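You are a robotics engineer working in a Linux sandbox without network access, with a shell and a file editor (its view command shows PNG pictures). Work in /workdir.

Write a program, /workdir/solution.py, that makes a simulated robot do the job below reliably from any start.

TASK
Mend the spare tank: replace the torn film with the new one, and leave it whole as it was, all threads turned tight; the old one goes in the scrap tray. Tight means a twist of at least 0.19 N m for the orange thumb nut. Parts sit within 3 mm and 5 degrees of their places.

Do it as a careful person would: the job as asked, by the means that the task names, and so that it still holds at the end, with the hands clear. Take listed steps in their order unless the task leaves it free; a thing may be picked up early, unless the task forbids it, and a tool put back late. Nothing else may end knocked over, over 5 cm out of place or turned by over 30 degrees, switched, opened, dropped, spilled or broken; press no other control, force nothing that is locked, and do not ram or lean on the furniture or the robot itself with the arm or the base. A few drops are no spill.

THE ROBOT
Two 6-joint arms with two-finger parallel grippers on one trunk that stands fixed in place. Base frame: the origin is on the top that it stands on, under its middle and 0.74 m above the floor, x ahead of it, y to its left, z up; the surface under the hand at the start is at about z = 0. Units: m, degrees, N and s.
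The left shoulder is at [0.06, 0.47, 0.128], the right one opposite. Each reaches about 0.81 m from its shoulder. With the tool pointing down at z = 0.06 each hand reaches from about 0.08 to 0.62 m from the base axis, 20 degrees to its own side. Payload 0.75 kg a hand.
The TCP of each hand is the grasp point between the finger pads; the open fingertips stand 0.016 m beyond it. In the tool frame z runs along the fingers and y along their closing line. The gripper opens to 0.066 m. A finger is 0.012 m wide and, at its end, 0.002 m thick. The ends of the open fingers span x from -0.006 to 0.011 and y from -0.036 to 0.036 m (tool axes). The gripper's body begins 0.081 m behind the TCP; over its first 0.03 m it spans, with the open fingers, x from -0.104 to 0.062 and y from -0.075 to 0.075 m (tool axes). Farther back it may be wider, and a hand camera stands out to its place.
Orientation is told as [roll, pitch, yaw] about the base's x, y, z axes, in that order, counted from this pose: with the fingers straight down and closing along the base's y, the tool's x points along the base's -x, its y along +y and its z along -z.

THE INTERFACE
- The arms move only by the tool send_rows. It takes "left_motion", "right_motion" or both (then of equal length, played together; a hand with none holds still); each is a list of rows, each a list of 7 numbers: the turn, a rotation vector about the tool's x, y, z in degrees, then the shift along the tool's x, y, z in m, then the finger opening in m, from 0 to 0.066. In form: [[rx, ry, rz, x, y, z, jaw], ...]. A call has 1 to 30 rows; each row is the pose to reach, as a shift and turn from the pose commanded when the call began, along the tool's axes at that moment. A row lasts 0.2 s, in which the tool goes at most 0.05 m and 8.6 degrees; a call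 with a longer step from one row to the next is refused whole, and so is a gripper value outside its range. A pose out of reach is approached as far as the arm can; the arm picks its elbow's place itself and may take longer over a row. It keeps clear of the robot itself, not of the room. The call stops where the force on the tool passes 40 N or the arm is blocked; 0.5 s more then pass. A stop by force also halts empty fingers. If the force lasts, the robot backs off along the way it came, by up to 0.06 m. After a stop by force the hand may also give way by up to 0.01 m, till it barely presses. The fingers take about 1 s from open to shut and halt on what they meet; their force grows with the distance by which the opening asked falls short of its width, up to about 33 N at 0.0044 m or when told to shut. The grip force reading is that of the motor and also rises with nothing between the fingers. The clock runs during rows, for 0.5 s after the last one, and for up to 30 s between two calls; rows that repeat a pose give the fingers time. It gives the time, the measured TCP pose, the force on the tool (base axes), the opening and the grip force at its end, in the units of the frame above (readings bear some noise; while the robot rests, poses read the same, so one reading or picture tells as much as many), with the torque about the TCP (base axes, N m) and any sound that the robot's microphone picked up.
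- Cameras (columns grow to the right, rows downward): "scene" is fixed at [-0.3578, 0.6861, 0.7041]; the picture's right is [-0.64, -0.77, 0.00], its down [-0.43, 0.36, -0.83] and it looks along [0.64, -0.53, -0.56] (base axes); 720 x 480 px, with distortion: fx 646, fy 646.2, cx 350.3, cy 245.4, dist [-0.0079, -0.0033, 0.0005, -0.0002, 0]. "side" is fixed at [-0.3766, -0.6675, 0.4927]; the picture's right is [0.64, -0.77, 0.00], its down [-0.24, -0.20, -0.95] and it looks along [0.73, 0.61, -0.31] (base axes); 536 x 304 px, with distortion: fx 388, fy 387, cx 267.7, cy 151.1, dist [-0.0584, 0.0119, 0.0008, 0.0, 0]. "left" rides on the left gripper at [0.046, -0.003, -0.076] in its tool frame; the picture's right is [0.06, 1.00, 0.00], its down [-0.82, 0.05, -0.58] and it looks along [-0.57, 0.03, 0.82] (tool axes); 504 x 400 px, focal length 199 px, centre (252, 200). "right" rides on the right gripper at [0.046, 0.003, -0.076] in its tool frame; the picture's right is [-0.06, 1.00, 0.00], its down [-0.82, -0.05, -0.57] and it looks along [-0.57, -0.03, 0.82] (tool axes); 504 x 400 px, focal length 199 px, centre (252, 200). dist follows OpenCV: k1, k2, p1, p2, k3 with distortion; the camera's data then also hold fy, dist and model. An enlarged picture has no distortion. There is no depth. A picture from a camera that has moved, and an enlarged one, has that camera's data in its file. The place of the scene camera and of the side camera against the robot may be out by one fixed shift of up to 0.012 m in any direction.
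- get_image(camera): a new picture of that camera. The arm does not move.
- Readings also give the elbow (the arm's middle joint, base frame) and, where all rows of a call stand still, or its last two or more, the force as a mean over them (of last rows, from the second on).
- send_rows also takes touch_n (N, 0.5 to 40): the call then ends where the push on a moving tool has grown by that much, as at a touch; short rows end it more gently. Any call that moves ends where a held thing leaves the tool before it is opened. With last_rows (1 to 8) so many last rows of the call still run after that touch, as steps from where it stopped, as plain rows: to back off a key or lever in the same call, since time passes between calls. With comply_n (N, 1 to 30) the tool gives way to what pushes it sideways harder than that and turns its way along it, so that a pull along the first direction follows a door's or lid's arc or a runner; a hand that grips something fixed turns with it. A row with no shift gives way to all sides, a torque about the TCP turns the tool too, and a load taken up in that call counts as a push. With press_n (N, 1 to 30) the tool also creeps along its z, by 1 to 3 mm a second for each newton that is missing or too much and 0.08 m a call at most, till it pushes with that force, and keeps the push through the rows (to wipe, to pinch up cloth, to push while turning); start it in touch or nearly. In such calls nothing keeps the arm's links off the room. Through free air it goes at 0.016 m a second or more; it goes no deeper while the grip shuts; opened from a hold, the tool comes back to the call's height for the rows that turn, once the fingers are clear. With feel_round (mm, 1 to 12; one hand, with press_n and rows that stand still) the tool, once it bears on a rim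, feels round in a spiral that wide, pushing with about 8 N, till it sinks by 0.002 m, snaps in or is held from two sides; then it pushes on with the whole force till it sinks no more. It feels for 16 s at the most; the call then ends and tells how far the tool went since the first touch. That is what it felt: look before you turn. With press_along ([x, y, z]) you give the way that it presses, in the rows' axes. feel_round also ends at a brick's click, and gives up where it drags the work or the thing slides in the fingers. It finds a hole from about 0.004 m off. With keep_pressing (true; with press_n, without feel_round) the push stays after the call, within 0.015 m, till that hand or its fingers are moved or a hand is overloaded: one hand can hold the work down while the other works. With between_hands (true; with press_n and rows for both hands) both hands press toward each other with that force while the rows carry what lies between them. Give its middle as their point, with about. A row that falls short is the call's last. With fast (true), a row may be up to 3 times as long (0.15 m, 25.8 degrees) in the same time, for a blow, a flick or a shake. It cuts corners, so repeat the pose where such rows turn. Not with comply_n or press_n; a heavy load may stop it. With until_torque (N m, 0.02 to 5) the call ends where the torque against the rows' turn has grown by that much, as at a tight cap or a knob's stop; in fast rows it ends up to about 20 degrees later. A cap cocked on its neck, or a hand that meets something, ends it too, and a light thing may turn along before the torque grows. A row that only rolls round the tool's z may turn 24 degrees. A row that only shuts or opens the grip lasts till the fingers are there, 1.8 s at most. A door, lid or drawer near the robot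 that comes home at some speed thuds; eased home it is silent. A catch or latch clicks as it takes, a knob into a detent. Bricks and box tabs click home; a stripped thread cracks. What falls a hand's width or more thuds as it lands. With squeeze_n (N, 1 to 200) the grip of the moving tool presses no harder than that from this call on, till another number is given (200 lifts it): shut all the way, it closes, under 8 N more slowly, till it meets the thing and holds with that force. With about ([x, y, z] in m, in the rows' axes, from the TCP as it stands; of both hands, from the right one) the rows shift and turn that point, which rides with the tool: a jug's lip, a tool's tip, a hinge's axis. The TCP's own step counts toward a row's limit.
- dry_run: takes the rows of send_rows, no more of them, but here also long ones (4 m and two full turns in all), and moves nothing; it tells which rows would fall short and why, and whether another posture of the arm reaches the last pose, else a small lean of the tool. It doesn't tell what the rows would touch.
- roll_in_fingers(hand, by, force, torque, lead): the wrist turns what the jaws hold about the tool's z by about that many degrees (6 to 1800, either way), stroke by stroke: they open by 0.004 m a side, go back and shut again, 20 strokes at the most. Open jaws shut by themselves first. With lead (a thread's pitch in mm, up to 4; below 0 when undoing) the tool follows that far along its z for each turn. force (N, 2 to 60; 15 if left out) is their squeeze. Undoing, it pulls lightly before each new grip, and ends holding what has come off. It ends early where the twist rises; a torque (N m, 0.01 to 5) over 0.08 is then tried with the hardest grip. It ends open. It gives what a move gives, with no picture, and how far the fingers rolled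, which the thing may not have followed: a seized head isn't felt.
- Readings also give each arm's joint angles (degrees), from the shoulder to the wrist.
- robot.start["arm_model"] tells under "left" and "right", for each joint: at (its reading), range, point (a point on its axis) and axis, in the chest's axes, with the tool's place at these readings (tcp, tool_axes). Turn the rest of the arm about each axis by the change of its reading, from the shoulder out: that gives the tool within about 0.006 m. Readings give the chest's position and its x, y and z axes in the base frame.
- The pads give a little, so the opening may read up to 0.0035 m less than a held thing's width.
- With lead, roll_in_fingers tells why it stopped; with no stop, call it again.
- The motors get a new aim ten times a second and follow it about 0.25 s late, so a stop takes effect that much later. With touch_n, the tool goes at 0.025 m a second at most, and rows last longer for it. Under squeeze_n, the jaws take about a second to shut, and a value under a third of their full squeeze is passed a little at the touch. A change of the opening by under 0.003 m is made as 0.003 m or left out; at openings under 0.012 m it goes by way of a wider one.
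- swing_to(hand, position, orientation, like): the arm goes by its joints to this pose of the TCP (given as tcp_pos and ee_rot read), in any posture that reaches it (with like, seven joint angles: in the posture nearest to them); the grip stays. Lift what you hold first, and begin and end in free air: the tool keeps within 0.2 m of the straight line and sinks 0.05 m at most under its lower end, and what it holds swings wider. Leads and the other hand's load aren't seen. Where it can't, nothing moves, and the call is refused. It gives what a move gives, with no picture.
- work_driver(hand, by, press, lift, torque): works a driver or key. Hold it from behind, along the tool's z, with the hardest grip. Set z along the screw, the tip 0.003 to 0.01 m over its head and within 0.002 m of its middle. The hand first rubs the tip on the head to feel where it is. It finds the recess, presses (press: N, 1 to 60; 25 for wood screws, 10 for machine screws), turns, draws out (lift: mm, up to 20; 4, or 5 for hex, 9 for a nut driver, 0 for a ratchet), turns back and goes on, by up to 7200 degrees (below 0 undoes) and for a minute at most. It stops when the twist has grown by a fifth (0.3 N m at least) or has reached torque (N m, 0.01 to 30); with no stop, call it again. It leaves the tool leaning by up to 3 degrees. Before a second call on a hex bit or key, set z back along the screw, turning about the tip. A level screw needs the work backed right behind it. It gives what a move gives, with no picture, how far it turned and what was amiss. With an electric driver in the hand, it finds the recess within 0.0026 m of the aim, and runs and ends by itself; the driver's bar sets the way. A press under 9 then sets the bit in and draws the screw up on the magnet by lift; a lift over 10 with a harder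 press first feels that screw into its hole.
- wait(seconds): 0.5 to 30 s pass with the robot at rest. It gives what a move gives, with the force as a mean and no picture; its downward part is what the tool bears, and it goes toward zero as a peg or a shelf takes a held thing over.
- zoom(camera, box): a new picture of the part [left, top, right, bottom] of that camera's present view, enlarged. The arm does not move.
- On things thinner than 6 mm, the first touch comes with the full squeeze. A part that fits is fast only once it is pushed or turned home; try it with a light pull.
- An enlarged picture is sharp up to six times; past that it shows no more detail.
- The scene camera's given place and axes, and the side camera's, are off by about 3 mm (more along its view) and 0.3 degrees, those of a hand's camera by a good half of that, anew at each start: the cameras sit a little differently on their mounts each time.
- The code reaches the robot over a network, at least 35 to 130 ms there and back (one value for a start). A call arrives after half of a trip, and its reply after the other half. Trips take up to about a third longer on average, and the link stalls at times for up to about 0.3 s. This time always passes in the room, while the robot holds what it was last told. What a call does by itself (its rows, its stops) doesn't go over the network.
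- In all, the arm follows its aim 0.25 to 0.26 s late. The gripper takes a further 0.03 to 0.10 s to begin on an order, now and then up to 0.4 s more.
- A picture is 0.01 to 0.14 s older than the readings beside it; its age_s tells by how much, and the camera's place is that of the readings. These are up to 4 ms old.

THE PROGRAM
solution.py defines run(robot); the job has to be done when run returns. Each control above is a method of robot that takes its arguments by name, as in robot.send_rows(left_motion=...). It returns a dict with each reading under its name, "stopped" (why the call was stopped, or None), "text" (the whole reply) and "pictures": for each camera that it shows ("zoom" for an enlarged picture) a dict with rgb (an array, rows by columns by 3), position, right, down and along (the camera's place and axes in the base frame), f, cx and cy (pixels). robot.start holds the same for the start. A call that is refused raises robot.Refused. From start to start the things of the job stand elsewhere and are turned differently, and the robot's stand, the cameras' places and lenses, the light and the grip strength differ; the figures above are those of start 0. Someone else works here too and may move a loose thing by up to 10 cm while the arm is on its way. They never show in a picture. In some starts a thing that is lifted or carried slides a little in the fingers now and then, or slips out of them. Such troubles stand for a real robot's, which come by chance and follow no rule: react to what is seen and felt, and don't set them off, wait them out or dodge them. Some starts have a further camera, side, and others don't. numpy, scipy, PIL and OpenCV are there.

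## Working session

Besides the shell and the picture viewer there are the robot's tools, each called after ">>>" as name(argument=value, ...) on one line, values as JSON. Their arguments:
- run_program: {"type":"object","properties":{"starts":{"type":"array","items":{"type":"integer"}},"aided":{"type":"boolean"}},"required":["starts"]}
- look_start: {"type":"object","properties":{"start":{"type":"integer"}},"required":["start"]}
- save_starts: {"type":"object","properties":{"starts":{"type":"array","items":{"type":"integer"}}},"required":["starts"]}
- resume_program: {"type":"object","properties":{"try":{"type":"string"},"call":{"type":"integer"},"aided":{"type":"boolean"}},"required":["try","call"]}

Start 0 reads:
time_s: 0.0
left_tcp_pos: [0.3135, 0.1637, 0.2398]
left_ee_rot: [0.9, 0.8, -0.3]
left_ft_force: [-1.0, 0.2, -1.4]
left_wrist_torque: [0.02, 0.01, -0.03]
left_opening: 0.0661
left_grip_force: 0.1
left_joint angles: [50.4, 8.4, 0.0, 77.1, 0.0, 95.7, 50.1]
left_elbow: [0.1252, 0.3911, 0.4159]
right_tcp_pos: [0.3354, -0.1053, 0.2071]
right_ee_rot: [-1.0, 0.8, 0.5]
right_ft_force: [-0.3, -0.4, -0.5]
right_wrist_torque: [0.01, 0.04, 0.01]
right_opening: 0.0661
right_grip_force: 0.0
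right_joint angles: [52.9, 20.8, 0.0, 65.5, 0.1, 95.1, 52.4]
right_elbow: [0.158, -0.3401, 0.3872]
chest position: [0.0001, -0.0, 0.1281]
chest axes: [[1.0, 0.0004, 0.0], [-0.0004, 1.0, 0.0], [0.0, 0.0, 1.0]]
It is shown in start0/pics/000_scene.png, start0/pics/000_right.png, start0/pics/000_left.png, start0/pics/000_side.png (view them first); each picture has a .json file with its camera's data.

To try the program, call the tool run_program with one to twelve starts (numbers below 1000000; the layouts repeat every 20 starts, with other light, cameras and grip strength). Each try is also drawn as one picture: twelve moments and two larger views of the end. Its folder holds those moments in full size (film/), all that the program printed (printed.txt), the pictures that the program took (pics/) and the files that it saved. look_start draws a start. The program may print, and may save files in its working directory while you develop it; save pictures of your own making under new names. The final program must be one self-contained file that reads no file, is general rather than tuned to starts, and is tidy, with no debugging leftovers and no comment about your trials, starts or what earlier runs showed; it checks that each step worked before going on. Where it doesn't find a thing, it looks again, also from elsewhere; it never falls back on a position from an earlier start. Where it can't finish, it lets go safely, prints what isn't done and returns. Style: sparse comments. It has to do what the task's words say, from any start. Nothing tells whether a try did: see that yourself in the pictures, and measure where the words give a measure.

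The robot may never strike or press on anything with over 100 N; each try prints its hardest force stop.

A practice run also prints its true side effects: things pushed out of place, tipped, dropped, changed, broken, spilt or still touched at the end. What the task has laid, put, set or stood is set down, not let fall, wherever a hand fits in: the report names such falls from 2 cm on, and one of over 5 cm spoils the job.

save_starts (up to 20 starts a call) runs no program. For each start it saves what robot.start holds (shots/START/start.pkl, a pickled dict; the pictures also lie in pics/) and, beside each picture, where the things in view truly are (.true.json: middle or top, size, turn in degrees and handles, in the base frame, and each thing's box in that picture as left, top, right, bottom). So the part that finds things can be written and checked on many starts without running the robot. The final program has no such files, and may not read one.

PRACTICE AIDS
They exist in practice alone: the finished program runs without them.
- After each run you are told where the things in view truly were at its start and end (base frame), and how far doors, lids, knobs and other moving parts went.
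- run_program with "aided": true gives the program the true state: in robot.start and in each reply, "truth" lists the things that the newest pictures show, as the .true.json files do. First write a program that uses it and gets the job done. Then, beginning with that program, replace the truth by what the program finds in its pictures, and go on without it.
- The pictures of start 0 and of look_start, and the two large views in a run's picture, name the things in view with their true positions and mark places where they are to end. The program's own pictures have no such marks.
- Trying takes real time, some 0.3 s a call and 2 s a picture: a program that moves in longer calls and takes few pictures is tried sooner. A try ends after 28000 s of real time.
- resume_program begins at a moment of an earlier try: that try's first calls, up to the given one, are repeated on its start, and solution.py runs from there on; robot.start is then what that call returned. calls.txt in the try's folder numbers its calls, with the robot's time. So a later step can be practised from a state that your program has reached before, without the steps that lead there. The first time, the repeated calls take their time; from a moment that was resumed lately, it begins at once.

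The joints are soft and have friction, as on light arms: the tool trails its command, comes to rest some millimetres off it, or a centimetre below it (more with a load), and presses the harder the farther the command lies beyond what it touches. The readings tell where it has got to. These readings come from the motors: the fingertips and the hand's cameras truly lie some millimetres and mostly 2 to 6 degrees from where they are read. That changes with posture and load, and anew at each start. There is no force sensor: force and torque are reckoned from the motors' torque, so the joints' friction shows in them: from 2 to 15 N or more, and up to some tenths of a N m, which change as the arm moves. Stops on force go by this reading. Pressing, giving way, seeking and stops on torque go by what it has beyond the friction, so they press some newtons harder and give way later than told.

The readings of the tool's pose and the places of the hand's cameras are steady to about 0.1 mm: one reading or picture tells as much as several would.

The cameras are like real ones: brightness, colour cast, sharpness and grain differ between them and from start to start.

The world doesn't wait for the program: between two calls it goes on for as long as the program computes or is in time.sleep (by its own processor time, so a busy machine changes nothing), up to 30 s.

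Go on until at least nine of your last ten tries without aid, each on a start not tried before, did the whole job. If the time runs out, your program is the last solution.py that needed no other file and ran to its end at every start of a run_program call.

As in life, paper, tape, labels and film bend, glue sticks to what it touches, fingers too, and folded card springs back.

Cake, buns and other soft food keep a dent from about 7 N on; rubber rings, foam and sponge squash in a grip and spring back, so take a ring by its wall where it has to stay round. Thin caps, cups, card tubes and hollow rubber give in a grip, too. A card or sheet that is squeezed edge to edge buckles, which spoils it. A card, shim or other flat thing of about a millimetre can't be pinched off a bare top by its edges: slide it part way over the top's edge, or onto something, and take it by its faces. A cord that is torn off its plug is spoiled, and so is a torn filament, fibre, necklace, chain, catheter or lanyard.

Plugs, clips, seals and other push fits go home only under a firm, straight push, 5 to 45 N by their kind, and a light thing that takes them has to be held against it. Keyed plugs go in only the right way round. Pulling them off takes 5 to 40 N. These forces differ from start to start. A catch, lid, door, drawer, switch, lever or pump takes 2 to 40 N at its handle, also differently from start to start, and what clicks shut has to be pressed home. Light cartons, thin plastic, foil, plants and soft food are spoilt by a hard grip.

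```bash
cd /workdir; ls -laR . | head -50; cat start0/pics/*.json | head -150; nproc; free -g; python3 -V
```

```text
.:
total 16
drwxr-xr-x  4 agent agent 4096 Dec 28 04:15 .
drwxr-xr-x 22 root  root  4096 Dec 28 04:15 ..
drwxr-xr-x  2 agent agent 4096 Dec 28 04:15 pics
drwxr-xr-x  3 agent agent 4096 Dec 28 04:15 start0

./pics:
total 8
drwxr-xr-x 2 agent agent 4096 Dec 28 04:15 .
drwxr-xr-x 4 agent agent 4096 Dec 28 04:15 ..

./start0:
total 12
drwxr-xr-x 3 agent agent 4096 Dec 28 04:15 .
drwxr-xr-x 4 agent agent 4096 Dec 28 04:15 ..
drwxr-xr-x 2 agent agent 4096 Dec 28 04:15 pics

./start0/pics:
total 1332
drwxr-xr-x 2 agent agent   4096 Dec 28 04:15 .
drwxr-xr-x 3 agent agent   4096 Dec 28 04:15 ..
-rw-r--r-- 1 agent agent    196 Jan  1  1970 000_left.json
-rw-r--r-- 1 agent agent 331576 Jan  1  1970 000_left.png
-rw-r--r-- 1 agent agent    199 Jan  1  1970 000_right.json
-rw-r--r-- 1 agent agent 282338 Jan  1  1970 000_right.png
-rw-r--r-- 1 agent agent    280 Jan  1  1970 000_scene.json
-rw-r--r-- 1 agent agent 460113 Jan  1  1970 000_scene.png
-rw-r--r-- 1 agent agent    271 Jan  1  1970 000_side.json
-rw-r--r-- 1 agent agent 258567 Jan  1  1970 000_side.png
{"position": [0.2682, 0.1611, 0.3157], "right": [-0.0551, 0.9984, 0.016], "down": [0.8239, 0.0364, 0.5656], "along": [0.564, 0.0443, -0.8246], "f": 199.1, "cx": 252.0, "cy": 200.0, "age_s": 0.039}{"position": [0.2903, -0.0997, 0.2845], "right": [0.0507, 0.9985, -0.0193], "down": [0.825, -0.0309, 0.5644], "along": [0.563, -0.0446, -0.8253], "f": 199.1, "cx": 252.0, "cy": 200.0, "age_s": 0.042}{"position": [-0.3578, 0.6861, 0.7041], "right": [-0.6403, -0.7681, 0.0], "down": [-0.4313, 0.3595, -0.8275], "along": [0.6356, -0.5298, -0.5615], "f": 646.0, "cx": 350.3, "cy": 245.4, "fy": 646.2, "dist": [-0.0079, -0.0033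, 0.0005, -0.0002, 0], "model": "radial", "age_s": 0.074}{"position": [-0.3766, -0.6675, 0.4927], "right": [0.6391, -0.7691, 0.0], "down": [-0.2407, -0.2, -0.9498], "along": [0.7305, 0.607, -0.3129], "f": 388.0, "cx": 267.7, "cy": 151.1, "fy": 387.0, "dist": [-0.0584, 0.0119, 0.0008, 0.0, 0], "model": "radial", "age_s": 0.107}2
               total        used        free      shared  buff/cache   available
Mem:               3           0           3           0           0           3
Swap:              0           0           0
Python 3.13.15
```

View /workdir/start0/pics/000_scene.png

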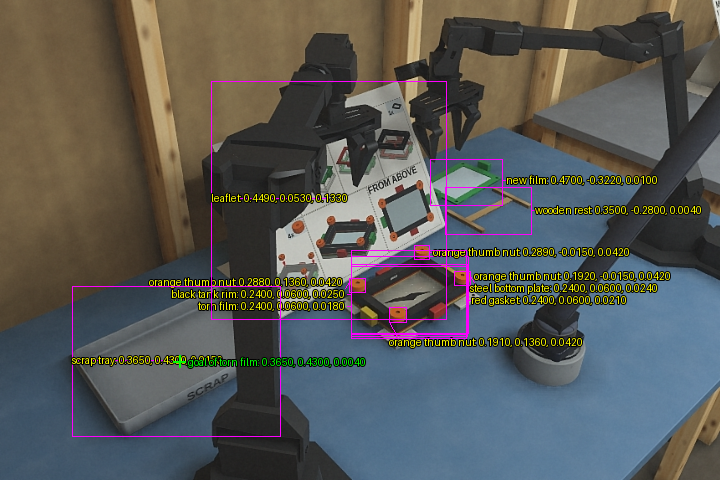

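View /workdir/start0/pics/000_right.png

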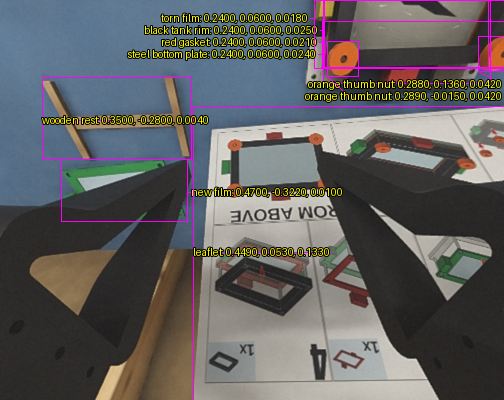

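View /workdir/start0/pics/000_left.png

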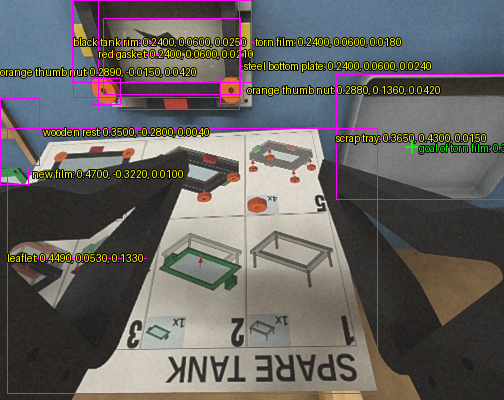

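View /workdir/start0/pics/000_side.png

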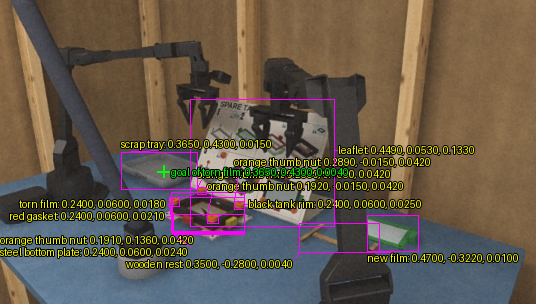

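>>> save_starts(starts=[0,1,2,3,4,5,6,7,8,9,10,11,12,13,14,15,16,17,18,19])

```text
shots/0: start.pkl, pics/000_scene.true.json, pics/000_right.true.json, pics/000_left.true.json, pics/000_side.true.json
shots/1: start.pkl, pics/000_scene.true.json, pics/000_right.true.json, pics/000_left.true.json, pics/000_side.true.json
shots/2: start.pkl, pics/000_scene.true.json, pics/000_right.true.json, pics/000_left.true.json, pics/000_side.true.json
shots/3: start.pkl, pics/000_scene.true.json, pics/000_right.true.json, pics/000_left.true.json, pics/000_side.true.json
shots/4: start.pkl, pics/000_scene.true.json, pics/000_right.true.json, pics/000_left.true.json, pics/000_side.true.json
shots/5: start.pkl, pics/000_scene.true.json, pics/000_right.true.json, pics/000_left.true.json, pics/000_side.true.json
shots/6: start.pkl, pics/000_scene.true.json, pics/000_right.true.json, pics/000_left.true.json, pics/000_side.true.json
shots/7: start.pkl, pics/000_scene.true.json, pics/000_right.true.json, pics/000_left.true.json, pics/000_side.true.json
shots/8: start.pkl, pics/000_scene.true.json, pics/000_right.true.json, pics/000_left.true.json, pics/000_side.true.json
shots/9: start.pkl, pics/000_scene.true.json, pics/000_right.true.json, pics/000_left.true.json, pics/000_side.true.json
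shots/10: start.pkl, pics/000_scene.true.json, pics/000_right.true.json, pics/000_left.true.json, pics/000_side.true.json
shots/11: start.pkl, pics/000_scene.true.json, pics/000_right.true.json, pics/000_left.true.json, pics/000_side.true.json
shots/12: start.pkl, pics/000_scene.true.json, pics/000_right.true.json, pics/000_left.true.json, pics/000_side.true.json
shots/13: start.pkl, pics/000_scene.true.json, pics/000_right.true.json, pics/000_left.true.json, pics/000_side.true.json
shots/14: start.pkl, pics/000_scene.true.json, pics/000_right.true.json, pics/000_left.true.json, pics/000_side.true.json
shots/15: start.pkl, pics/000_scene.true.json, pics/000_right.true.json, pics/000_left.true.json, pics/000_side.true.json
shots/16: start.pkl, pics/000_scene.true.json, pics/000_right.true.json, pics/000_left.true.json, pics/000_side.true.json
shots/17: start.pkl, pics/000_scene.true.json, pics/000_right.true.json, pics/000_left.true.json, pics/000_side.true.json
shots/18: start.pkl, pics/000_scene.true.json, pics/000_right.true.json, pics/000_left.true.json, pics/000_side.true.json
shots/19: start.pkl, pics/000_scene.true.json, pics/000_right.true.json, pics/000_left.true.json, pics/000_side.true.json
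```

```bash
cd /workdir; ls shots/0 shots/0/pics; cat shots/0/pics/000_scene.true.json; echo; python3 -c "
import pickle,numpy as np
d=pickle.load(open('shots/0/start.pkl','rb'))
for k,v in d.items():
    if k=='pictures':
        for c,p in v.items():
            print(c,{a:(b if a!='rgb' else b.shape) for a,b in p.items()})
    else: print(k,':',v)
"; pip list 2>/dev/null
```

```text
shots/0:
pics
start.pkl

shots/0/pics:
000_left.json
000_left.png
000_left.true.json
000_right.json
000_right.png
000_right.true.json
000_scene.json
000_scene.png
000_scene.true.json
000_side.json
000_side.png
000_side.true.json
{"time_s": 0.0, "things": [{"name": "new film", "centre": [0.47, -0.322, 0.01], "size": [0.198, 0.112, 0.02], "yaw": 95.0, "tilt": 0, "foot_top_z": [0.0, 0.02], "box": [430, 159, 502, 205]}, {"name": "red gasket", "centre": [0.24, 0.06, 0.021], "size": [0.166, 0.144, 0.018], "yaw": -90.0, "tilt": 0, "foot_top_z": [0.012, 0.03], "box": [351, 266, 467, 334]}, {"name": "black tank rim", "centre": [0.24, 0.06, 0.025], "size": [0.166, 0.112, 0.02], "yaw": -90.0, "tilt": 0, "foot_top_z": [0.015, 0.035], "box": [351, 256, 468, 333]}, {"name": "orange thumb nut", "centre": [0.191, 0.136, 0.042], "size": [0.027, 0.027, 0.015], "yaw": -90.0, "tilt": 0, "foot_top_z": [0.035, 0.05], "box": [389, 307, 406, 322]}, {"name": "orange thumb nut", "centre": [0.192, -0.015, 0.042], "size": [0.027, 0.027, 0.015], "yaw": -90.0, "tilt": 0, "foot_top_z": [0.035, 0.05], "box": [454, 271, 470, 285]}, {"name": "orange thumb nut", "centre": [0.288, 0.136, 0.042], "size": [0.027, 0.027, 0.015], "yaw": -90.0, "tilt": 0, "foot_top_z": [0.035, 0.05], "box": [349, 278, 365, 292]}, {"name": "orange thumb nut", "centre": [0.289, -0.015, 0.042], "size": [0.027, 0.027, 0.015], "yaw": -90.0, "tilt":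 0, "foot_top_z": [0.035, 0.05], "box": [414, 245, 429, 259]}, {"name": "torn film", "centre": [0.24, 0.06, 0.018], "size": [0.198, 0.112, 0.02], "yaw": -90.0, "tilt": 0, "foot_top_z": [0.008, 0.028], "box": [351, 264, 467, 336]}, {"name": "scrap", "top": [0.365, 0.43, 0.004], "size": [0.254, 0.174], "yaw": -90.0}, {"name": "leaflet", "centre": [0.449, 0.053, 0.133], "size": [0.42, 0.193, 0.265], "yaw": -87.0, "tilt": 0, "foot_top_z": [0.0, 0.265], "box": [211, 81, 446, 319]}, {"name": "steel bottom plate", "centre": [0.24, 0.06, 0.024], "size": [0.166, 0.112, 0.048], "yaw": -90.0, "tilt": 0, "foot_top_z": [0.0, 0.048], "box": [351, 250, 466, 338]}, {"name": "wooden rest", "centre": [0.35, -0.28, 0.004], "size": [0.16, 0.1, 0.008], "yaw": -90.0, "tilt": 0, "foot_top_z": [0.0, 0.008], "box": [445, 187, 531, 234]}, {"name": "scrap tray", "centre": [0.365, 0.43, 0.015], "size": [0.26, 0.18, 0.03], "yaw": -90.0, "tilt": 0, "foot_top_z": [0.0, 0.03], "box": [72, 286, 280, 436]}]}
stopped : None
text : time_s: 0.0
left_tcp_pos: [0.3135, 0.1637, 0.2398]
left_ee_rot: [0.9, 0.8, -0.3]
left_ft_force: [-1.0, 0.2, -1.4]
left_wrist_torque: [0.02, 0.01, -0.03]
left_opening: 0.0661
left_grip_force: 0.1
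left_joint angles: [50.4, 8.4, 0.0, 77.1, 0.0, 95.7, 50.1]
left_elbow: [0.1252, 0.3911, 0.4159]
right_tcp_pos: [0.3354, -0.1053, 0.2071]
right_ee_rot: [-1.0, 0.8, 0.5]
right_ft_force: [-0.3, -0.4, -0.5]
right_wrist_torque: [0.01, 0.04, 0.01]
right_opening: 0.0661
right_grip_force: 0.0
right_joint angles: [52.9, 20.8, 0.0, 65.5, 0.1, 95.1, 52.4]
right_elbow: [0.158, -0.3401, 0.3872]
chest position: [0.0001, -0.0, 0.1281]
chest axes: [[1.0, 0.0004, 0.0], [-0.0004, 1.0, 0.0], [0.0, 0.0, 1.0]]
time_s : 0.0
left_tcp_pos : [0.3135, 0.1637, 0.2398]
left_ee_rot : [0.9, 0.8, -0.3]
left_ft_force : [-1.0, 0.2, -1.4]
left_wrist_torque : [0.02, 0.01, -0.03]
left_opening : 0.0661
left_grip_force : 0.1
left_joint angles : [50.4, 8.4, 0.0, 77.1, 0.0, 95.7, 50.1]
left_elbow : [0.1252, 0.3911, 0.4159]
right_tcp_pos : [0.3354, -0.1053, 0.2071]
right_ee_rot : [-1.0, 0.8, 0.5]
right_ft_force : [-0.3, -0.4, -0.5]
right_wrist_torque : [0.01, 0.04, 0.01]
right_opening : 0.0661
right_grip_force : 0.0
right_joint angles : [52.9, 20.8, 0.0, 65.5, 0.1, 95.1, 52.4]
right_elbow : [0.158, -0.3401, 0.3872]
chest position : [0.0001, -0.0, 0.1281]
chest axes : [[1.0, 0.0004, 0.0], [-0.0004, 1.0, 0.0], [0.0, 0.0, 1.0]]
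scene {'position': array([-0.3578,  0.6861,  0.7041]), 'right': array([-0.6403, -0.7681,  0.    ]), 'down': array([-0.4313,  0.3595, -0.8275]), 'along': array([ 0.6356, -0.5298, -0.5615]), 'f': 646.0, 'cx': 350.3, 'cy': 245.4, 'fy': 646.2, 'dist': array([-0.0079, -0.0033,  0.0005, -0.0002,  0.    ]), 'model': 'radial', 'age_s': 0.074, 'rgb': (480, 720, 3)}
right {'position': array([ 0.2903, -0.0997,  0.2845]), 'right': array([ 0.0507,  0.9985, -0.0193]), 'down': array([ 0.825 , -0.0309,  0.5644]), 'along': array([ 0.563 , -0.0446, -0.8253]), 'f': 199.1, 'cx': 252.0, 'cy': 200.0, 'age_s': 0.042, 'rgb': (400, 504, 3)}
left {'position': array([0.2682, 0.1611, 0.3157]), 'right': array([-0.0551,  0.9984,  0.016 ]), 'down': array([0.8239, 0.0364, 0.5656]), 'along': array([ 0.564 ,  0.0443, -0.8246]), 'f': 199.1, 'cx': 252.0, 'cy': 200.0, 'age_s': 0.039, 'rgb': (400, 504, 3)}
side {'position': array([-0.3766, -0.6675,  0.4927]), 'right': array([ 0.6391, -0.7691,  0.    ]), 'down': array([-0.2407, -0.2   , -0.9498]), 'along': array([ 0.7305,  0.607 , -0.3129]), 'f': 388.0, 'cx': 267.7, 'cy': 151.1, 'fy': 387.0, 'dist': array([-0.0584,  0.0119,  0.0008,  0.    ,  0.    ]), 'model': 'radial', 'age_s': 0.107, 'rgb': (304, 536, 3)}
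arm_model : {'left': {'at': [50.39, 8.4, 0.01, 77.14, 0.03, 95.67, 50.06], 'range': [[-175.0, 175.0], [-104.0, 70.0], [0.0, 0.0], [2.0, 178.0], [-175.0, 175.0], [-105.0, 126.0], [-175.0, 175.0]], 'point': [[0.06, 0.47, -0.048], [0.06, 0.47, 0.0], [0.06, 0.47, 0.0], [0.1255, 0.3908, 0.2881], [0.2526, 0.2372, 0.3037], [0.3162, 0.1604, 0.3114], [0.3147, 0.1621, 0.2067]], 'axis': [[0.0, 0.0, -1.0], [0.7704, 0.6375, 0.0], [0.0, 0.0, 0.0], [0.7704, 0.6375, 0.0], [-0.6356, 0.7681, -0.0778], [0.7705, 0.6375, -0.0006], [0.0139, -0.0159, 0.9998]], 'slides': [False, False, False, False, False, False, False], 'tcp': [0.3135, 0.1636, 0.1117], 'tool_axes': [[-0.9999, 0.005, 0.0132], [0.0052, 0.9999, 0.0158], [-0.0131, 0.0159, -0.9998]]}, 'right': {'at': [52.95, 20.81, 0.0, 65.46, 0.06, 95.09, 52.42], 'range': [[-175.0, 175.0], [-104.0, 70.0], [0.0, 0.0], [2.0, 178.0], [-175.0, 175.0], [-105.0, 126.0], [-175.0, 175.0]], 'point': [[0.06, -0.47, -0.048], [0.06, -0.47, 0.0], [0.06, -0.47, 0.0], [0.1578, -0.3405, 0.2593], [0.278, -0.1812, 0.2723], [0.3381, -0.1016, 0.2788], [0.3366, -0.1035, 0.1741]], 'axis': [[0.0, 0.0, 1.0], [-0.7981, 0.6025, 0.0], [0.0, 0.0, 0.0], [-0.7981, 0.6025, 0.0], [0.6013, 0.7964, 0.065], [-0.7981, 0.6025, 0.001], [-0.0151, -0.0183, -0.9997]], 'slides': [False, False, False, False, False, False, False], 'tcp': [0.3352, -0.1052, 0.0791], 'tool_axes': [[-0.9999, -0.0084, 0.0145], [-0.0086, 0.9998, -0.0182], [-0.0143, -0.0183, -0.9997]]}}
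```

View /workdir/shots/0/pics/000_scene.png

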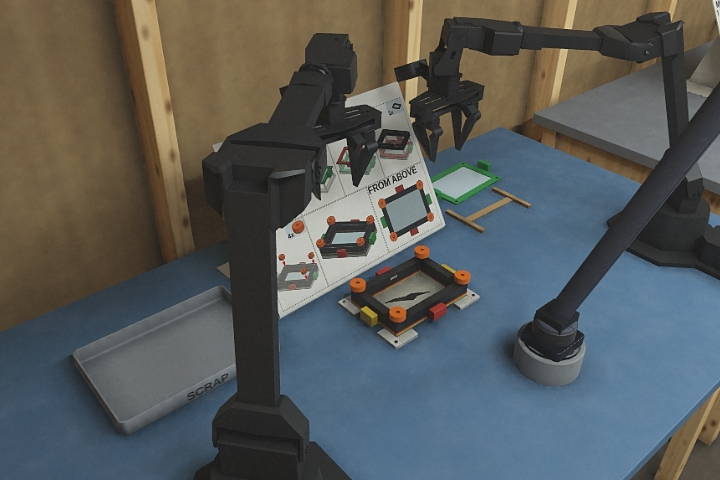

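```bash
cd /workdir; cat > tab.py <<'E'
import json,glob,pickle
for s in range(20):
    th={}
    for c in ['scene','left','right','side']:
        try: d=json.load(open(f'shots/{s}/pics/000_{c}.true.json'))
        except: continue
        for t in d['things']:
            th[(t['name'],tuple(t.get('centre',t.get('top'))))]=t
    p=pickle.load(open(f'shots/{s}/start.pkl','rb'))
    print('---',s,list(p['pictures']),p['left_tcp_pos'],p['right_tcp_pos'],p['pictures']['scene']['position'],p['pictures']['scene']['f'],p['pictures']['left']['f'], p['arm_model']['left']['point'][1])
    for k,t in sorted(th.items()):
        if t['name'] in('scrap',):continue
        print('   ',t['name'],t['centre'],t['size'],t['yaw'],t['tilt'])
E
python3 tab.py
```

```text
--- 0 ['scene', 'right', 'left', 'side'] [0.3135, 0.1637, 0.2398] [0.3354, -0.1053, 0.2071] [-0.3578  0.6861  0.7041] 646.0 199.1 [0.06, 0.47, 0.0]
    black tank rim [0.24, 0.06, 0.025] [0.166, 0.112, 0.02] -90.0 0
    leaflet [0.449, 0.053, 0.133] [0.42, 0.193, 0.265] -87.0 0
    new film [0.47, -0.322, 0.01] [0.198, 0.112, 0.02] 95.0 0
    orange thumb nut [0.191, 0.136, 0.042] [0.027, 0.027, 0.015] -90.0 0
    orange thumb nut [0.192, -0.015, 0.042] [0.027, 0.027, 0.015] -90.0 0
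    orange thumb nut [0.288, 0.136, 0.042] [0.027, 0.027, 0.015] -90.0 0
    orange thumb nut [0.289, -0.015, 0.042] [0.027, 0.027, 0.015] -90.0 0
    red gasket [0.24, 0.06, 0.021] [0.166, 0.144, 0.018] -90.0 0
    scrap tray [0.365, 0.43, 0.015] [0.26, 0.18, 0.03] -90.0 0
    steel bottom plate [0.24, 0.06, 0.024] [0.166, 0.112, 0.048] -90.0 0
    torn film [0.24, 0.06, 0.018] [0.198, 0.112, 0.02] -90.0 0
    wooden rest [0.35, -0.28, 0.004] [0.16, 0.1, 0.008] -90.0 0
--- 1 ['scene', 'right', 'left', 'side'] [0.3297, 0.1249, 0.2073] [0.3175, -0.1524, 0.2073] [-0.0935  0.002   0.6357] 306.4 199.1 [0.06, 0.47, 0.0]
    black tank rim [0.24, 0.01, 0.025] [0.166, 0.112, 0.02] -90.0 0
    leaflet [0.496, -0.011, 0.133] [0.42, 0.193, 0.265] -94.0 0
    new film [0.369, -0.35, 0.016] [0.198, 0.112, 0.02] -167.0 2
    orange thumb nut [0.191, 0.086, 0.042] [0.027, 0.027, 0.015] -90.0 0
    orange thumb nut [0.192, -0.065, 0.042] [0.027, 0.027, 0.015] -90.0 0
    orange thumb nut [0.288, 0.086, 0.042] [0.027, 0.027, 0.015] -90.0 0
    orange thumb nut [0.289, -0.065, 0.042] [0.027, 0.027, 0.015] -90.0 0
    red gasket [0.24, 0.01, 0.021] [0.166, 0.144, 0.018] -90.0 0
    scrap tray [0.365, 0.38, 0.015] [0.26, 0.18, 0.03] -90.0 0
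    steel bottom plate [0.24, 0.01, 0.024] [0.166, 0.112, 0.048] -90.0 0
    torn film [0.24, 0.01, 0.018] [0.198, 0.112, 0.02] -90.0 0
    wooden rest [0.35, -0.33, 0.004] [0.16, 0.1, 0.008] -90.0 0
--- 2 ['scene', 'right', 'left', 'side'] [0.3271, 0.345, 0.2985] [0.2862, -0.0045, 0.2053] [-0.0948  0.6522  0.9109] 511.2 199.1 [0.06, 0.47, 0.0]
    black tank rim [0.19, 0.11, 0.025] [0.166, 0.112, 0.02] -90.0 0
    leaflet [0.424, 0.082, 0.133] [0.42, 0.193, 0.265] -87.0 0
    new film [0.195, -0.148, 0.014] [0.198, 0.112, 0.02] 61.0 4
    orange thumb nut [0.141, 0.035, 0.042] [0.027, 0.027, 0.015] -90.0 0
    orange thumb nut [0.141, 0.186, 0.042] [0.027, 0.027, 0.015] -90.0 0
    orange thumb nut [0.238, 0.035, 0.042] [0.027, 0.027, 0.015] -90.0 0
    orange thumb nut [0.238, 0.186, 0.042] [0.027, 0.027, 0.015] -90.0 0
    red gasket [0.19, 0.11, 0.021] [0.166, 0.144, 0.018] -90.0 0
    scrap tray [0.315, 0.48, 0.015] [0.26, 0.18, 0.03] -90.0 0
    steel bottom plate [0.19, 0.11, 0.024] [0.166, 0.112, 0.048] -90.0 0
    torn film [0.19, 0.11, 0.018] [0.198, 0.112, 0.02] -90.0 0
    wooden rest [0.3, -0.23, 0.004] [0.16, 0.1, 0.008] -90.0 0
--- 3 ['scene', 'right', 'left', 'side'] [0.3166, 0.1584, 0.2804] [0.3295, -0.1251, 0.2072] [-0.3353 -0.3358  0.843 ] 499.8 199.1 [0.06, 0.47, 0.0]
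    black tank rim [0.14, 0.01, 0.025] [0.166, 0.112, 0.02] -90.0 0
    leaflet [0.387, 0.001, 0.133] [0.42, 0.193, 0.265] -93.0 0
    new film [0.084, -0.252, 0.015] [0.198, 0.112, 0.02] 10.0 3
    orange thumb nut [0.091, -0.065, 0.042] [0.027, 0.027, 0.015] -90.0 0
    orange thumb nut [0.091, 0.086, 0.042] [0.027, 0.027, 0.015] -90.0 0
    orange thumb nut [0.188, -0.065, 0.042] [0.027, 0.027, 0.015] -90.0 0
    orange thumb nut [0.188, 0.086, 0.042] [0.027, 0.027, 0.015] -90.0 0
    red gasket [0.14, 0.01, 0.021] [0.166, 0.144, 0.018] -90.0 0
    scrap tray [0.265, 0.38, 0.015] [0.26, 0.18, 0.03] -90.0 0
    steel bottom plate [0.14, 0.01, 0.024] [0.166, 0.112, 0.048] -90.0 0
    torn film [0.14, 0.01, 0.018] [0.198, 0.112, 0.02] -90.0 0
    wooden rest [0.185, -0.3, 0.004] [0.16, 0.1, 0.008] -86.0 0
--- 4 ['scene', 'right', 'left', 'side'] [0.3321, 0.1173, 0.2074] [0.3169, -0.1585, 0.2623] [-0.2954 -0.7871  0.6852] 657.4 199.1 [0.06, 0.47, 0.0]
    black tank rim [0.14, 0.01, 0.025] [0.166, 0.112, 0.02] -90.0 0
    leaflet [0.379, -0.009, 0.133] [0.42, 0.193, 0.265] -94.0 0
    new film [0.258, -0.429, 0.017] [0.198, 0.112, 0.02] 95.0 4
    orange thumb nut [0.091, 0.086, 0.042] [0.027, 0.027, 0.015] -90.0 0
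    orange thumb nut [0.092, -0.065, 0.042] [0.027, 0.027, 0.015] -90.0 0
    orange thumb nut [0.188, 0.086, 0.042] [0.027, 0.027, 0.015] -90.0 0
    orange thumb nut [0.189, -0.065, 0.042] [0.027, 0.027, 0.015] -90.0 0
    red gasket [0.14, 0.01, 0.021] [0.166, 0.144, 0.018] -90.0 0
    scrap tray [0.265, 0.38, 0.015] [0.26, 0.18, 0.03] -90.0 0
    steel bottom plate [0.14, 0.01, 0.024] [0.166, 0.112, 0.048] -90.0 0
    torn film [0.14, 0.01, 0.018] [0.198, 0.112, 0.02] -90.0 0
    wooden rest [0.25, -0.33, 0.004] [0.16, 0.1, 0.008] -90.0 0
--- 5 ['scene', 'right', 'left', 'side'] [0.3508, 0.0259, 0.2058] [0.2912, -0.2023, 0.2865] [-0.5518 -0.5111  1.0597] 657.4 199.1 [0.06, 0.47, 0.0]
    black tank rim [0.14, -0.04, 0.025] [0.166, 0.112, 0.02] -90.0 0
    leaflet [0.401, -0.053, 0.133] [0.42, 0.193, 0.265] -93.0 0
    new film [0.051, -0.244, 0.01] [0.198, 0.112, 0.02] 167.0 0
    orange thumb nut [0.091, 0.036, 0.042] [0.027, 0.027, 0.015] -90.0 0
    orange thumb nut [0.092, -0.115, 0.042] [0.027, 0.027, 0.015] -90.0 0
    orange thumb nut [0.188, 0.036, 0.042] [0.027, 0.027, 0.015] -90.0 0
    orange thumb nut [0.189, -0.115, 0.042] [0.027, 0.027, 0.015] -90.0 0
    red gasket [0.14, -0.04, 0.021] [0.166, 0.144, 0.018] -90.0 0
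    scrap tray [0.265, 0.33, 0.015] [0.26, 0.18, 0.03] -90.0 0
    steel bottom plate [0.14, -0.04, 0.024] [0.166, 0.112, 0.048] -90.0 0
    torn film [0.14, -0.04, 0.018] [0.198, 0.112, 0.02] -90.0 0
    wooden rest [0.25, -0.38, 0.004] [0.16, 0.1, 0.008] -90.0 0
--- 6 ['scene', 'right', 'left', 'side'] [0.2938, 0.3355, 0.3205] [0.2869, -0.0161, 0.2065] [-0.1567 -0.5734  0.6793] 504.9 199.1 [0.06, 0.47, 0.0]
    black tank rim [0.14, 0.06, 0.025] [0.166, 0.112, 0.02] -90.0 0
    leaflet [0.393, 0.063, 0.133] [0.42, 0.193, 0.265] -93.0 0
    new film [0.049, -0.204, 0.01] [0.198, 0.112, 0.02] 10.0 0
    orange thumb nut [0.091, -0.015, 0.042] [0.027, 0.027, 0.015] -90.0 0
    orange thumb nut [0.091, 0.136, 0.042] [0.027, 0.027, 0.015] -90.0 0
    orange thumb nut [0.188, -0.015, 0.042] [0.027, 0.027, 0.015] -90.0 0
    orange thumb nut [0.188, 0.136, 0.042] [0.027, 0.027, 0.015] -90.0 0
    red gasket [0.14, 0.06, 0.021] [0.166, 0.144, 0.018] -90.0 0
    scrap tray [0.265, 0.43, 0.015] [0.26, 0.18, 0.03] -90.0 0
    steel bottom plate [0.14, 0.06, 0.024] [0.166, 0.112, 0.048] -90.0 0
    torn film [0.14, 0.06, 0.018] [0.198, 0.112, 0.02] -90.0 0
    wooden rest [0.25, -0.28, 0.004] [0.16, 0.1, 0.008] -90.0 0
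--- 7 ['scene', 'right', 'left', 'side'] [0.2763, 0.2222, 0.3188] [0.2866, -0.014, 0.2062] [-0.3901 -0.7207  1.0237] 657.4 199.1 [0.06, 0.47, 0.0]
    black tank rim [0.24, 0.11, 0.025] [0.166, 0.112, 0.02] -90.0 0
    leaflet [0.463, 0.113, 0.133] [0.42, 0.193, 0.265] -91.0 0
    new film [0.287, -0.284, 0.018] [0.198, 0.112, 0.02] -75.0 0
    orange thumb nut [0.191, 0.035, 0.042] [0.027, 0.027, 0.015] -90.0 0
    orange thumb nut [0.191, 0.186, 0.042] [0.027, 0.027, 0.015] -90.0 0
    orange thumb nut [0.288, 0.035, 0.042] [0.027, 0.027, 0.015] -90.0 0
    orange thumb nut [0.288, 0.186, 0.042] [0.027, 0.027, 0.015] -90.0 0
    red gasket [0.24, 0.11, 0.021] [0.166, 0.144, 0.018] -90.0 0
    scrap tray [0.365, 0.48, 0.015] [0.26, 0.18, 0.03] -90.0 0
    steel bottom plate [0.24, 0.11, 0.024] [0.166, 0.112, 0.048] -90.0 0
    torn film [0.24, 0.11, 0.018] [0.198, 0.112, 0.02] -90.0 0
    wooden rest [0.324, -0.297, 0.004] [0.16, 0.1, 0.008] -109.0 0
--- 8 ['scene', 'right', 'left', 'side'] [0.3853, 0.4576, 0.2877] [0.287, -0.0116, 0.2059] [-0.3468 -0.4252  0.9037] 621.2 199.1 [0.06, 0.47, 0.0]
    black tank rim [0.14, 0.11, 0.025] [0.166, 0.112, 0.02] -90.0 0
    leaflet [0.383, 0.105, 0.133] [0.42, 0.193, 0.265] -90.0 0
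    new film [0.264, -0.312, 0.015] [0.198, 0.112, 0.02] -25.0 5
    orange thumb nut [0.091, 0.035, 0.042] [0.027, 0.027, 0.015] -90.0 0
    orange thumb nut [0.091, 0.186, 0.042] [0.027, 0.027, 0.015] -90.0 0
    orange thumb nut [0.188, 0.035, 0.042] [0.027, 0.027, 0.015] -90.0 0
    orange thumb nut [0.188, 0.186, 0.042] [0.027, 0.027, 0.015] -90.0 0
    red gasket [0.14, 0.11, 0.021] [0.166, 0.144, 0.018] -90.0 0
    scrap tray [0.265, 0.48, 0.015] [0.26, 0.18, 0.03] -90.0 0
    steel bottom plate [0.14, 0.11, 0.024] [0.166, 0.112, 0.048] -90.0 0
    torn film [0.14, 0.11, 0.018] [0.198, 0.112, 0.02] -90.0 0
    wooden rest [0.183, -0.256, 0.004] [0.16, 0.1, 0.008] -93.0 0
--- 9 ['scene', 'right', 'left', 'side'] [0.2829, 0.2134, 0.3] [0.2869, -0.0008, 0.206] [-0.2428 -0.4297  0.7988] 488.5 199.1 [0.06, 0.47, 0.0]
    black tank rim [0.14, 0.06, 0.025] [0.166, 0.112, 0.02] -90.0 0
    leaflet [0.354, 0.039, 0.133] [0.42, 0.193, 0.265] -89.0 0
    new film [0.103, -0.219, 0.01] [0.198, 0.112, 0.02] -11.0 0
    orange thumb nut [0.091, -0.015, 0.042] [0.027, 0.027, 0.015] -90.0 0
    orange thumb nut [0.091, 0.136, 0.042] [0.027, 0.027, 0.015] -90.0 0
    orange thumb nut [0.188, -0.015, 0.042] [0.027, 0.027, 0.015] -90.0 0
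    orange thumb nut [0.188, 0.136, 0.042] [0.027, 0.027, 0.015] -90.0 0
    red gasket [0.14, 0.06, 0.021] [0.166, 0.144, 0.018] -90.0 0
    scrap tray [0.265, 0.43, 0.015] [0.26, 0.18, 0.03] -90.0 0
    steel bottom plate [0.14, 0.06, 0.024] [0.166, 0.112, 0.048] -90.0 0
    torn film [0.14, 0.06, 0.018] [0.198, 0.112, 0.02] -90.0 0
    wooden rest [0.25, -0.28, 0.004] [0.16, 0.1, 0.008] -90.0 0
--- 10 ['scene', 'right', 'left', 'side'] [0.3691, 0.1941, 0.2078] [0.3448, -0.0686, 0.2062] [-0.2918 -0.7145  1.1127] 657.4 199.1 [0.06, 0.47, 0.0]
    black tank rim [0.24, 0.06, 0.025] [0.166, 0.112, 0.02] -90.0 0
    leaflet [0.444, 0.068, 0.133] [0.42, 0.193, 0.265] -91.0 0
    new film [0.366, -0.274, 0.018] [0.198, 0.112, 0.02] 106.0 0
    orange thumb nut [0.191, 0.136, 0.042] [0.027, 0.027, 0.015] -90.0 0
    orange thumb nut [0.192, -0.015, 0.042] [0.027, 0.027, 0.015] -90.0 0
    orange thumb nut [0.288, 0.136, 0.042] [0.027, 0.027, 0.015] -90.0 0
    orange thumb nut [0.289, -0.015, 0.042] [0.027, 0.027, 0.015] -90.0 0
    red gasket [0.24, 0.06, 0.021] [0.166, 0.144, 0.018] -90.0 0
    scrap tray [0.365, 0.43, 0.015] [0.26, 0.18, 0.03] -90.0 0
    steel bottom plate [0.24, 0.06, 0.024] [0.166, 0.112, 0.048] -90.0 0
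    torn film [0.24, 0.06, 0.018] [0.198, 0.112, 0.02] -90.0 0
    wooden rest [0.322, -0.277, 0.004] [0.16, 0.1, 0.008] -83.0 0
--- 11 ['scene', 'right', 'left', 'side'] [0.3489, 0.2297, 0.2081] [0.3391, -0.0919, 0.207] [-0.1455 -0.4658  0.7729] 551.8 199.1 [0.06, 0.47, 0.0]
    black tank rim [0.24, 0.06, 0.025] [0.166, 0.112, 0.02] -90.0 0
    leaflet [0.503, 0.06, 0.133] [0.42, 0.193, 0.265] -90.0 0
    new film [0.144, -0.212, 0.01] [0.198, 0.112, 0.02] 172.0 0
    orange thumb nut [0.191, 0.136, 0.042] [0.027, 0.027, 0.015] -90.0 0
    orange thumb nut [0.192, -0.015, 0.042] [0.027, 0.027, 0.015] -90.0 0
    orange thumb nut [0.288, 0.136, 0.042] [0.027, 0.027, 0.015] -90.0 0
    orange thumb nut [0.289, -0.015, 0.042] [0.027, 0.027, 0.015] -90.0 0
    red gasket [0.24, 0.06, 0.021] [0.166, 0.144, 0.018] -90.0 0
    scrap tray [0.365, 0.43, 0.015] [0.26, 0.18, 0.03] -90.0 0
    steel bottom plate [0.24, 0.06, 0.024] [0.166, 0.112, 0.048] -90.0 0
    torn film [0.24, 0.06, 0.018] [0.198, 0.112, 0.02] -90.0 0
    wooden rest [0.35, -0.28, 0.004] [0.16, 0.1, 0.008] -90.0 0
--- 12 ['scene', 'right', 'left', 'side'] [0.3787, 0.1748, 0.2076] [0.3181, -0.1502, 0.2083] [-0.3018  0.6016  0.6712] 657.4 199.1 [0.06, 0.47, 0.0]
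    black tank rim [0.29, 0.01, 0.025] [0.166, 0.112, 0.02] -90.0 0
    leaflet [0.54, -0.019, 0.133] [0.42, 0.193, 0.265] -87.0 0
    new film [0.227, -0.219, 0.01] [0.198, 0.112, 0.02] 7.0 0
    orange thumb nut [0.241, 0.086, 0.042] [0.027, 0.027, 0.015] -90.0 0
    orange thumb nut [0.242, -0.065, 0.042] [0.027, 0.027, 0.015] -90.0 0
    orange thumb nut [0.338, 0.086, 0.042] [0.027, 0.027, 0.015] -90.0 0
    orange thumb nut [0.339, -0.065, 0.042] [0.027, 0.027, 0.015] -90.0 0
    red gasket [0.29, 0.01, 0.021] [0.166, 0.144, 0.018] -90.0 0
    scrap tray [0.415, 0.38, 0.015] [0.26, 0.18, 0.03] -90.0 0
    steel bottom plate [0.29, 0.01, 0.024] [0.166, 0.112, 0.048] -90.0 0
    torn film [0.29, 0.01, 0.018] [0.198, 0.112, 0.02] -90.0 0
    wooden rest [0.4, -0.33, 0.004] [0.16, 0.1, 0.008] -90.0 0
--- 13 ['scene', 'right', 'left', 'side'] [0.3097, 0.2817, 0.2645] [0.3511, -0.0251, 0.2057] [-0.2304 -0.7665  1.0345] 657.4 199.1 [0.06, 0.47, 0.0]
    black tank rim [0.29, 0.11, 0.025] [0.166, 0.112, 0.02] -90.0 0
    leaflet [0.55, 0.111, 0.133] [0.42, 0.193, 0.265] -92.0 0
    new film [0.418, -0.238, 0.018] [0.198, 0.112, 0.02] 143.0 0
    orange thumb nut [0.241, 0.035, 0.042] [0.027, 0.027, 0.015] -90.0 0
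    orange thumb nut [0.241, 0.186, 0.042] [0.027, 0.027, 0.015] -90.0 0
    orange thumb nut [0.338, 0.035, 0.042] [0.027, 0.027, 0.015] -90.0 0
    orange thumb nut [0.338, 0.186, 0.042] [0.027, 0.027, 0.015] -90.0 0
    red gasket [0.29, 0.11, 0.021] [0.166, 0.144, 0.018] -90.0 0
    scrap tray [0.415, 0.48, 0.015] [0.26, 0.18, 0.03] -90.0 0
    steel bottom plate [0.29, 0.11, 0.024] [0.166, 0.112, 0.048] -90.0 0
    torn film [0.29, 0.11, 0.018] [0.198, 0.112, 0.02] -90.0 0
    wooden rest [0.4, -0.23, 0.004] [0.16, 0.1, 0.008] -90.0 0
--- 14 ['scene', 'right', 'left', 'side'] [0.3311, 0.2563, 0.2549] [0.3445, -0.0709, 0.2065] [-0.2922 -0.5095  0.7635] 509.4 199.1 [0.06, 0.47, 0.0]
    black tank rim [0.19, 0.06, 0.025] [0.166, 0.112, 0.02] -90.0 0
    leaflet [0.451, 0.064, 0.133] [0.42, 0.193, 0.265] -88.0 0
    new film [0.152, -0.276, 0.01] [0.198, 0.112, 0.02] -38.0 0
    orange thumb nut [0.141, 0.136, 0.042] [0.027, 0.027, 0.015] -90.0 0
    orange thumb nut [0.142, -0.015, 0.042] [0.027, 0.027, 0.015] -90.0 0
    orange thumb nut [0.238, 0.136, 0.042] [0.027, 0.027, 0.015] -90.0 0
    orange thumb nut [0.239, -0.015, 0.042] [0.027, 0.027, 0.015] -90.0 0
    red gasket [0.19, 0.06, 0.021] [0.166, 0.144, 0.018] -90.0 0
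    scrap tray [0.315, 0.43, 0.015] [0.26, 0.18, 0.03] -90.0 0
    steel bottom plate [0.19, 0.06, 0.024] [0.166, 0.112, 0.048] -90.0 0
    torn film [0.19, 0.06, 0.018] [0.198, 0.112, 0.02] -90.0 0
    wooden rest [0.3, -0.28, 0.004] [0.16, 0.1, 0.008] -90.0 0
--- 15 ['scene', 'right', 'left', 'side'] [0.3009, 0.1862, 0.2643] [0.3346, -0.1089, 0.2494] [-0.2101 -0.3804  0.9642] 657.4 199.1 [0.06, 0.47, 0.0]
    black tank rim [0.19, 0.06, 0.025] [0.166, 0.112, 0.02] -90.0 0
    leaflet [0.397, 0.045, 0.133] [0.42, 0.193, 0.265] -97.0 0
    new film [0.229, -0.33, 0.016] [0.198, 0.112, 0.02] -29.0 4
    orange thumb nut [0.141, 0.136, 0.042] [0.027, 0.027, 0.015] -90.0 0
    orange thumb nut [0.142, -0.015, 0.042] [0.027, 0.027, 0.015] -90.0 0
    orange thumb nut [0.238, 0.136, 0.042] [0.027, 0.027, 0.015] -90.0 0
    orange thumb nut [0.239, -0.015, 0.042] [0.027, 0.027, 0.015] -90.0 0
    red gasket [0.19, 0.06, 0.021] [0.166, 0.144, 0.018] -90.0 0
    scrap tray [0.315, 0.43, 0.015] [0.26, 0.18, 0.03] -90.0 0
    steel bottom plate [0.19, 0.06, 0.024] [0.166, 0.112, 0.048] -90.0 0
    torn film [0.19, 0.06, 0.018] [0.198, 0.112, 0.02] -90.0 0
    wooden rest [0.315, -0.286, 0.004] [0.16, 0.1, 0.008] -108.0 0
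--- 16 ['scene', 'right', 'left', 'side'] [0.3168, 0.2733, 0.2558] [0.2849, -0.0299, 0.2057] [-0.2894 -0.4545  0.7001] 598.7 199.1 [0.06, 0.47, 0.0]
    black tank rim [0.19, 0.06, 0.025] [0.166, 0.112, 0.02] -90.0 0
    leaflet [0.453, 0.06, 0.133] [0.42, 0.193, 0.265] -90.0 0
    new film [0.207, -0.18, 0.014] [0.198, 0.112, 0.02] -118.0 4
    orange thumb nut [0.141, 0.136, 0.042] [0.027, 0.027, 0.015] -90.0 0
    orange thumb nut [0.142, -0.015, 0.042] [0.027, 0.027, 0.015] -90.0 0
    orange thumb nut [0.238, 0.136, 0.042] [0.027, 0.027, 0.015] -90.0 0
    orange thumb nut [0.239, -0.015, 0.042] [0.027, 0.027, 0.015] -90.0 0
    red gasket [0.19, 0.06, 0.021] [0.166, 0.144, 0.018] -90.0 0
    scrap tray [0.315, 0.43, 0.015] [0.26, 0.18, 0.03] -90.0 0
    steel bottom plate [0.19, 0.06, 0.024] [0.166, 0.112, 0.048] -90.0 0
    torn film [0.19, 0.06, 0.018] [0.198, 0.112, 0.02] -90.0 0
    wooden rest [0.3, -0.28, 0.004] [0.16, 0.1, 0.008] -90.0 0
--- 17 ['scene', 'right', 'left', 'side'] [0.2892, 0.2051, 0.2811] [0.3408, -0.087, 0.2344] [-0.2959  0.7342  0.6493] 612.6 199.1 [0.06, 0.47, 0.0]
    black tank rim [0.29, 0.06, 0.025] [0.166, 0.112, 0.02] -90.0 0
    leaflet [0.529, 0.056, 0.133] [0.42, 0.193, 0.265] -86.0 0
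    new film [0.187, -0.276, 0.01] [0.198, 0.112, 0.02] -42.0 0
    orange thumb nut [0.241, 0.136, 0.042] [0.027, 0.027, 0.015] -90.0 0
    orange thumb nut [0.242, -0.015, 0.042] [0.027, 0.027, 0.015] -90.0 0
    orange thumb nut [0.338, 0.136, 0.042] [0.027, 0.027, 0.015] -90.0 0
    orange thumb nut [0.339, -0.015, 0.042] [0.027, 0.027, 0.015] -90.0 0
    red gasket [0.29, 0.06, 0.021] [0.166, 0.144, 0.018] -90.0 0
    scrap tray [0.415, 0.43, 0.015] [0.26, 0.18, 0.03] -90.0 0
    steel bottom plate [0.29, 0.06, 0.024] [0.166, 0.112, 0.048] -90.0 0
    torn film [0.29, 0.06, 0.018] [0.198, 0.112, 0.02] -90.0 0
    wooden rest [0.4, -0.28, 0.004] [0.16, 0.1, 0.008] -90.0 0
--- 18 ['scene', 'right', 'left', 'side'] [0.3088, 0.2834, 0.3226] [0.3518, -0.0243, 0.2011] [-0.3053  0.6853  0.7511] 618.0 199.1 [0.06, 0.47, 0.0]
    black tank rim [0.19, 0.06, 0.025] [0.166, 0.112, 0.02] -90.0 0
    leaflet [0.424, 0.028, 0.133] [0.42, 0.193, 0.265] -88.0 0
    new film [0.118, -0.207, 0.01] [0.198, 0.112, 0.02] -148.0 0
    orange thumb nut [0.141, -0.015, 0.042] [0.027, 0.027, 0.015] -90.0 0
    orange thumb nut [0.141, 0.136, 0.042] [0.027, 0.027, 0.015] -90.0 0
    orange thumb nut [0.238, -0.015, 0.042] [0.027, 0.027, 0.015] -90.0 0
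    orange thumb nut [0.238, 0.136, 0.042] [0.027, 0.027, 0.015] -90.0 0
    red gasket [0.19, 0.06, 0.021] [0.166, 0.144, 0.018] -90.0 0
    scrap tray [0.315, 0.43, 0.015] [0.26, 0.18, 0.03] -90.0 0
    steel bottom plate [0.19, 0.06, 0.024] [0.166, 0.112, 0.048] -90.0 0
    torn film [0.19, 0.06, 0.018] [0.198, 0.112, 0.02] -90.0 0
    wooden rest [0.3, -0.28, 0.004] [0.16, 0.1, 0.008] -90.0 0
--- 19 ['scene', 'right', 'left', 'side'] [0.3784, 0.1744, 0.2069] [0.326, -0.1309, 0.2078] [ 0.5863 -0.6426  0.7631] 469.7 199.1 [0.06, 0.47, 0.0]
    black tank rim [0.34, 0.01, 0.025] [0.166, 0.112, 0.02] -90.0 0
    leaflet [0.602, 0.01, 0.133] [0.42, 0.193, 0.265] -92.0 0
    new film [0.252, -0.32, 0.01] [0.198, 0.112, 0.02] -46.0 0
    orange thumb nut [0.291, -0.065, 0.042] [0.027, 0.027, 0.015] -90.0 0
    orange thumb nut [0.291, 0.086, 0.042] [0.027, 0.027, 0.015] -90.0 0
    orange thumb nut [0.388, -0.065, 0.042] [0.027, 0.027, 0.015] -90.0 0
    orange thumb nut [0.388, 0.086, 0.042] [0.027, 0.027, 0.015] -90.0 0
    red gasket [0.34, 0.01, 0.021] [0.166, 0.144, 0.018] -90.0 0
    scrap tray [0.465, 0.38, 0.015] [0.26, 0.18, 0.03] -90.0 0
    steel bottom plate [0.34, 0.01, 0.024] [0.166, 0.112, 0.048] -90.0 0
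    torn film [0.34, 0.01, 0.018] [0.198, 0.112, 0.02] -90.0 0
    wooden rest [0.45, -0.33, 0.004] [0.16, 0.1, 0.008] -90.0 0
```

```bash
cd /workdir; python3 -c "
import cv2,numpy as np
for k in range(2):
  ims=[cv2.resize(cv2.imread(f'shots/{s}/pics/000_scene.png'),(600,400),interpolation=cv2.INTER_AREA) for s in range(k*10,k*10+10)]+[np.zeros((400,600,3),np.uint8)]*2
  cv2.imwrite(f'/tmp/m{k}.png',np.vstack([np.hstack(ims[i*3:i*3+3]) for i in range(4)]))
print(cv2.__version__,np.__version__)
import scipy;print(scipy.__version__)
"
```

```text
4.12.0 2.3.5
1.16.1
```

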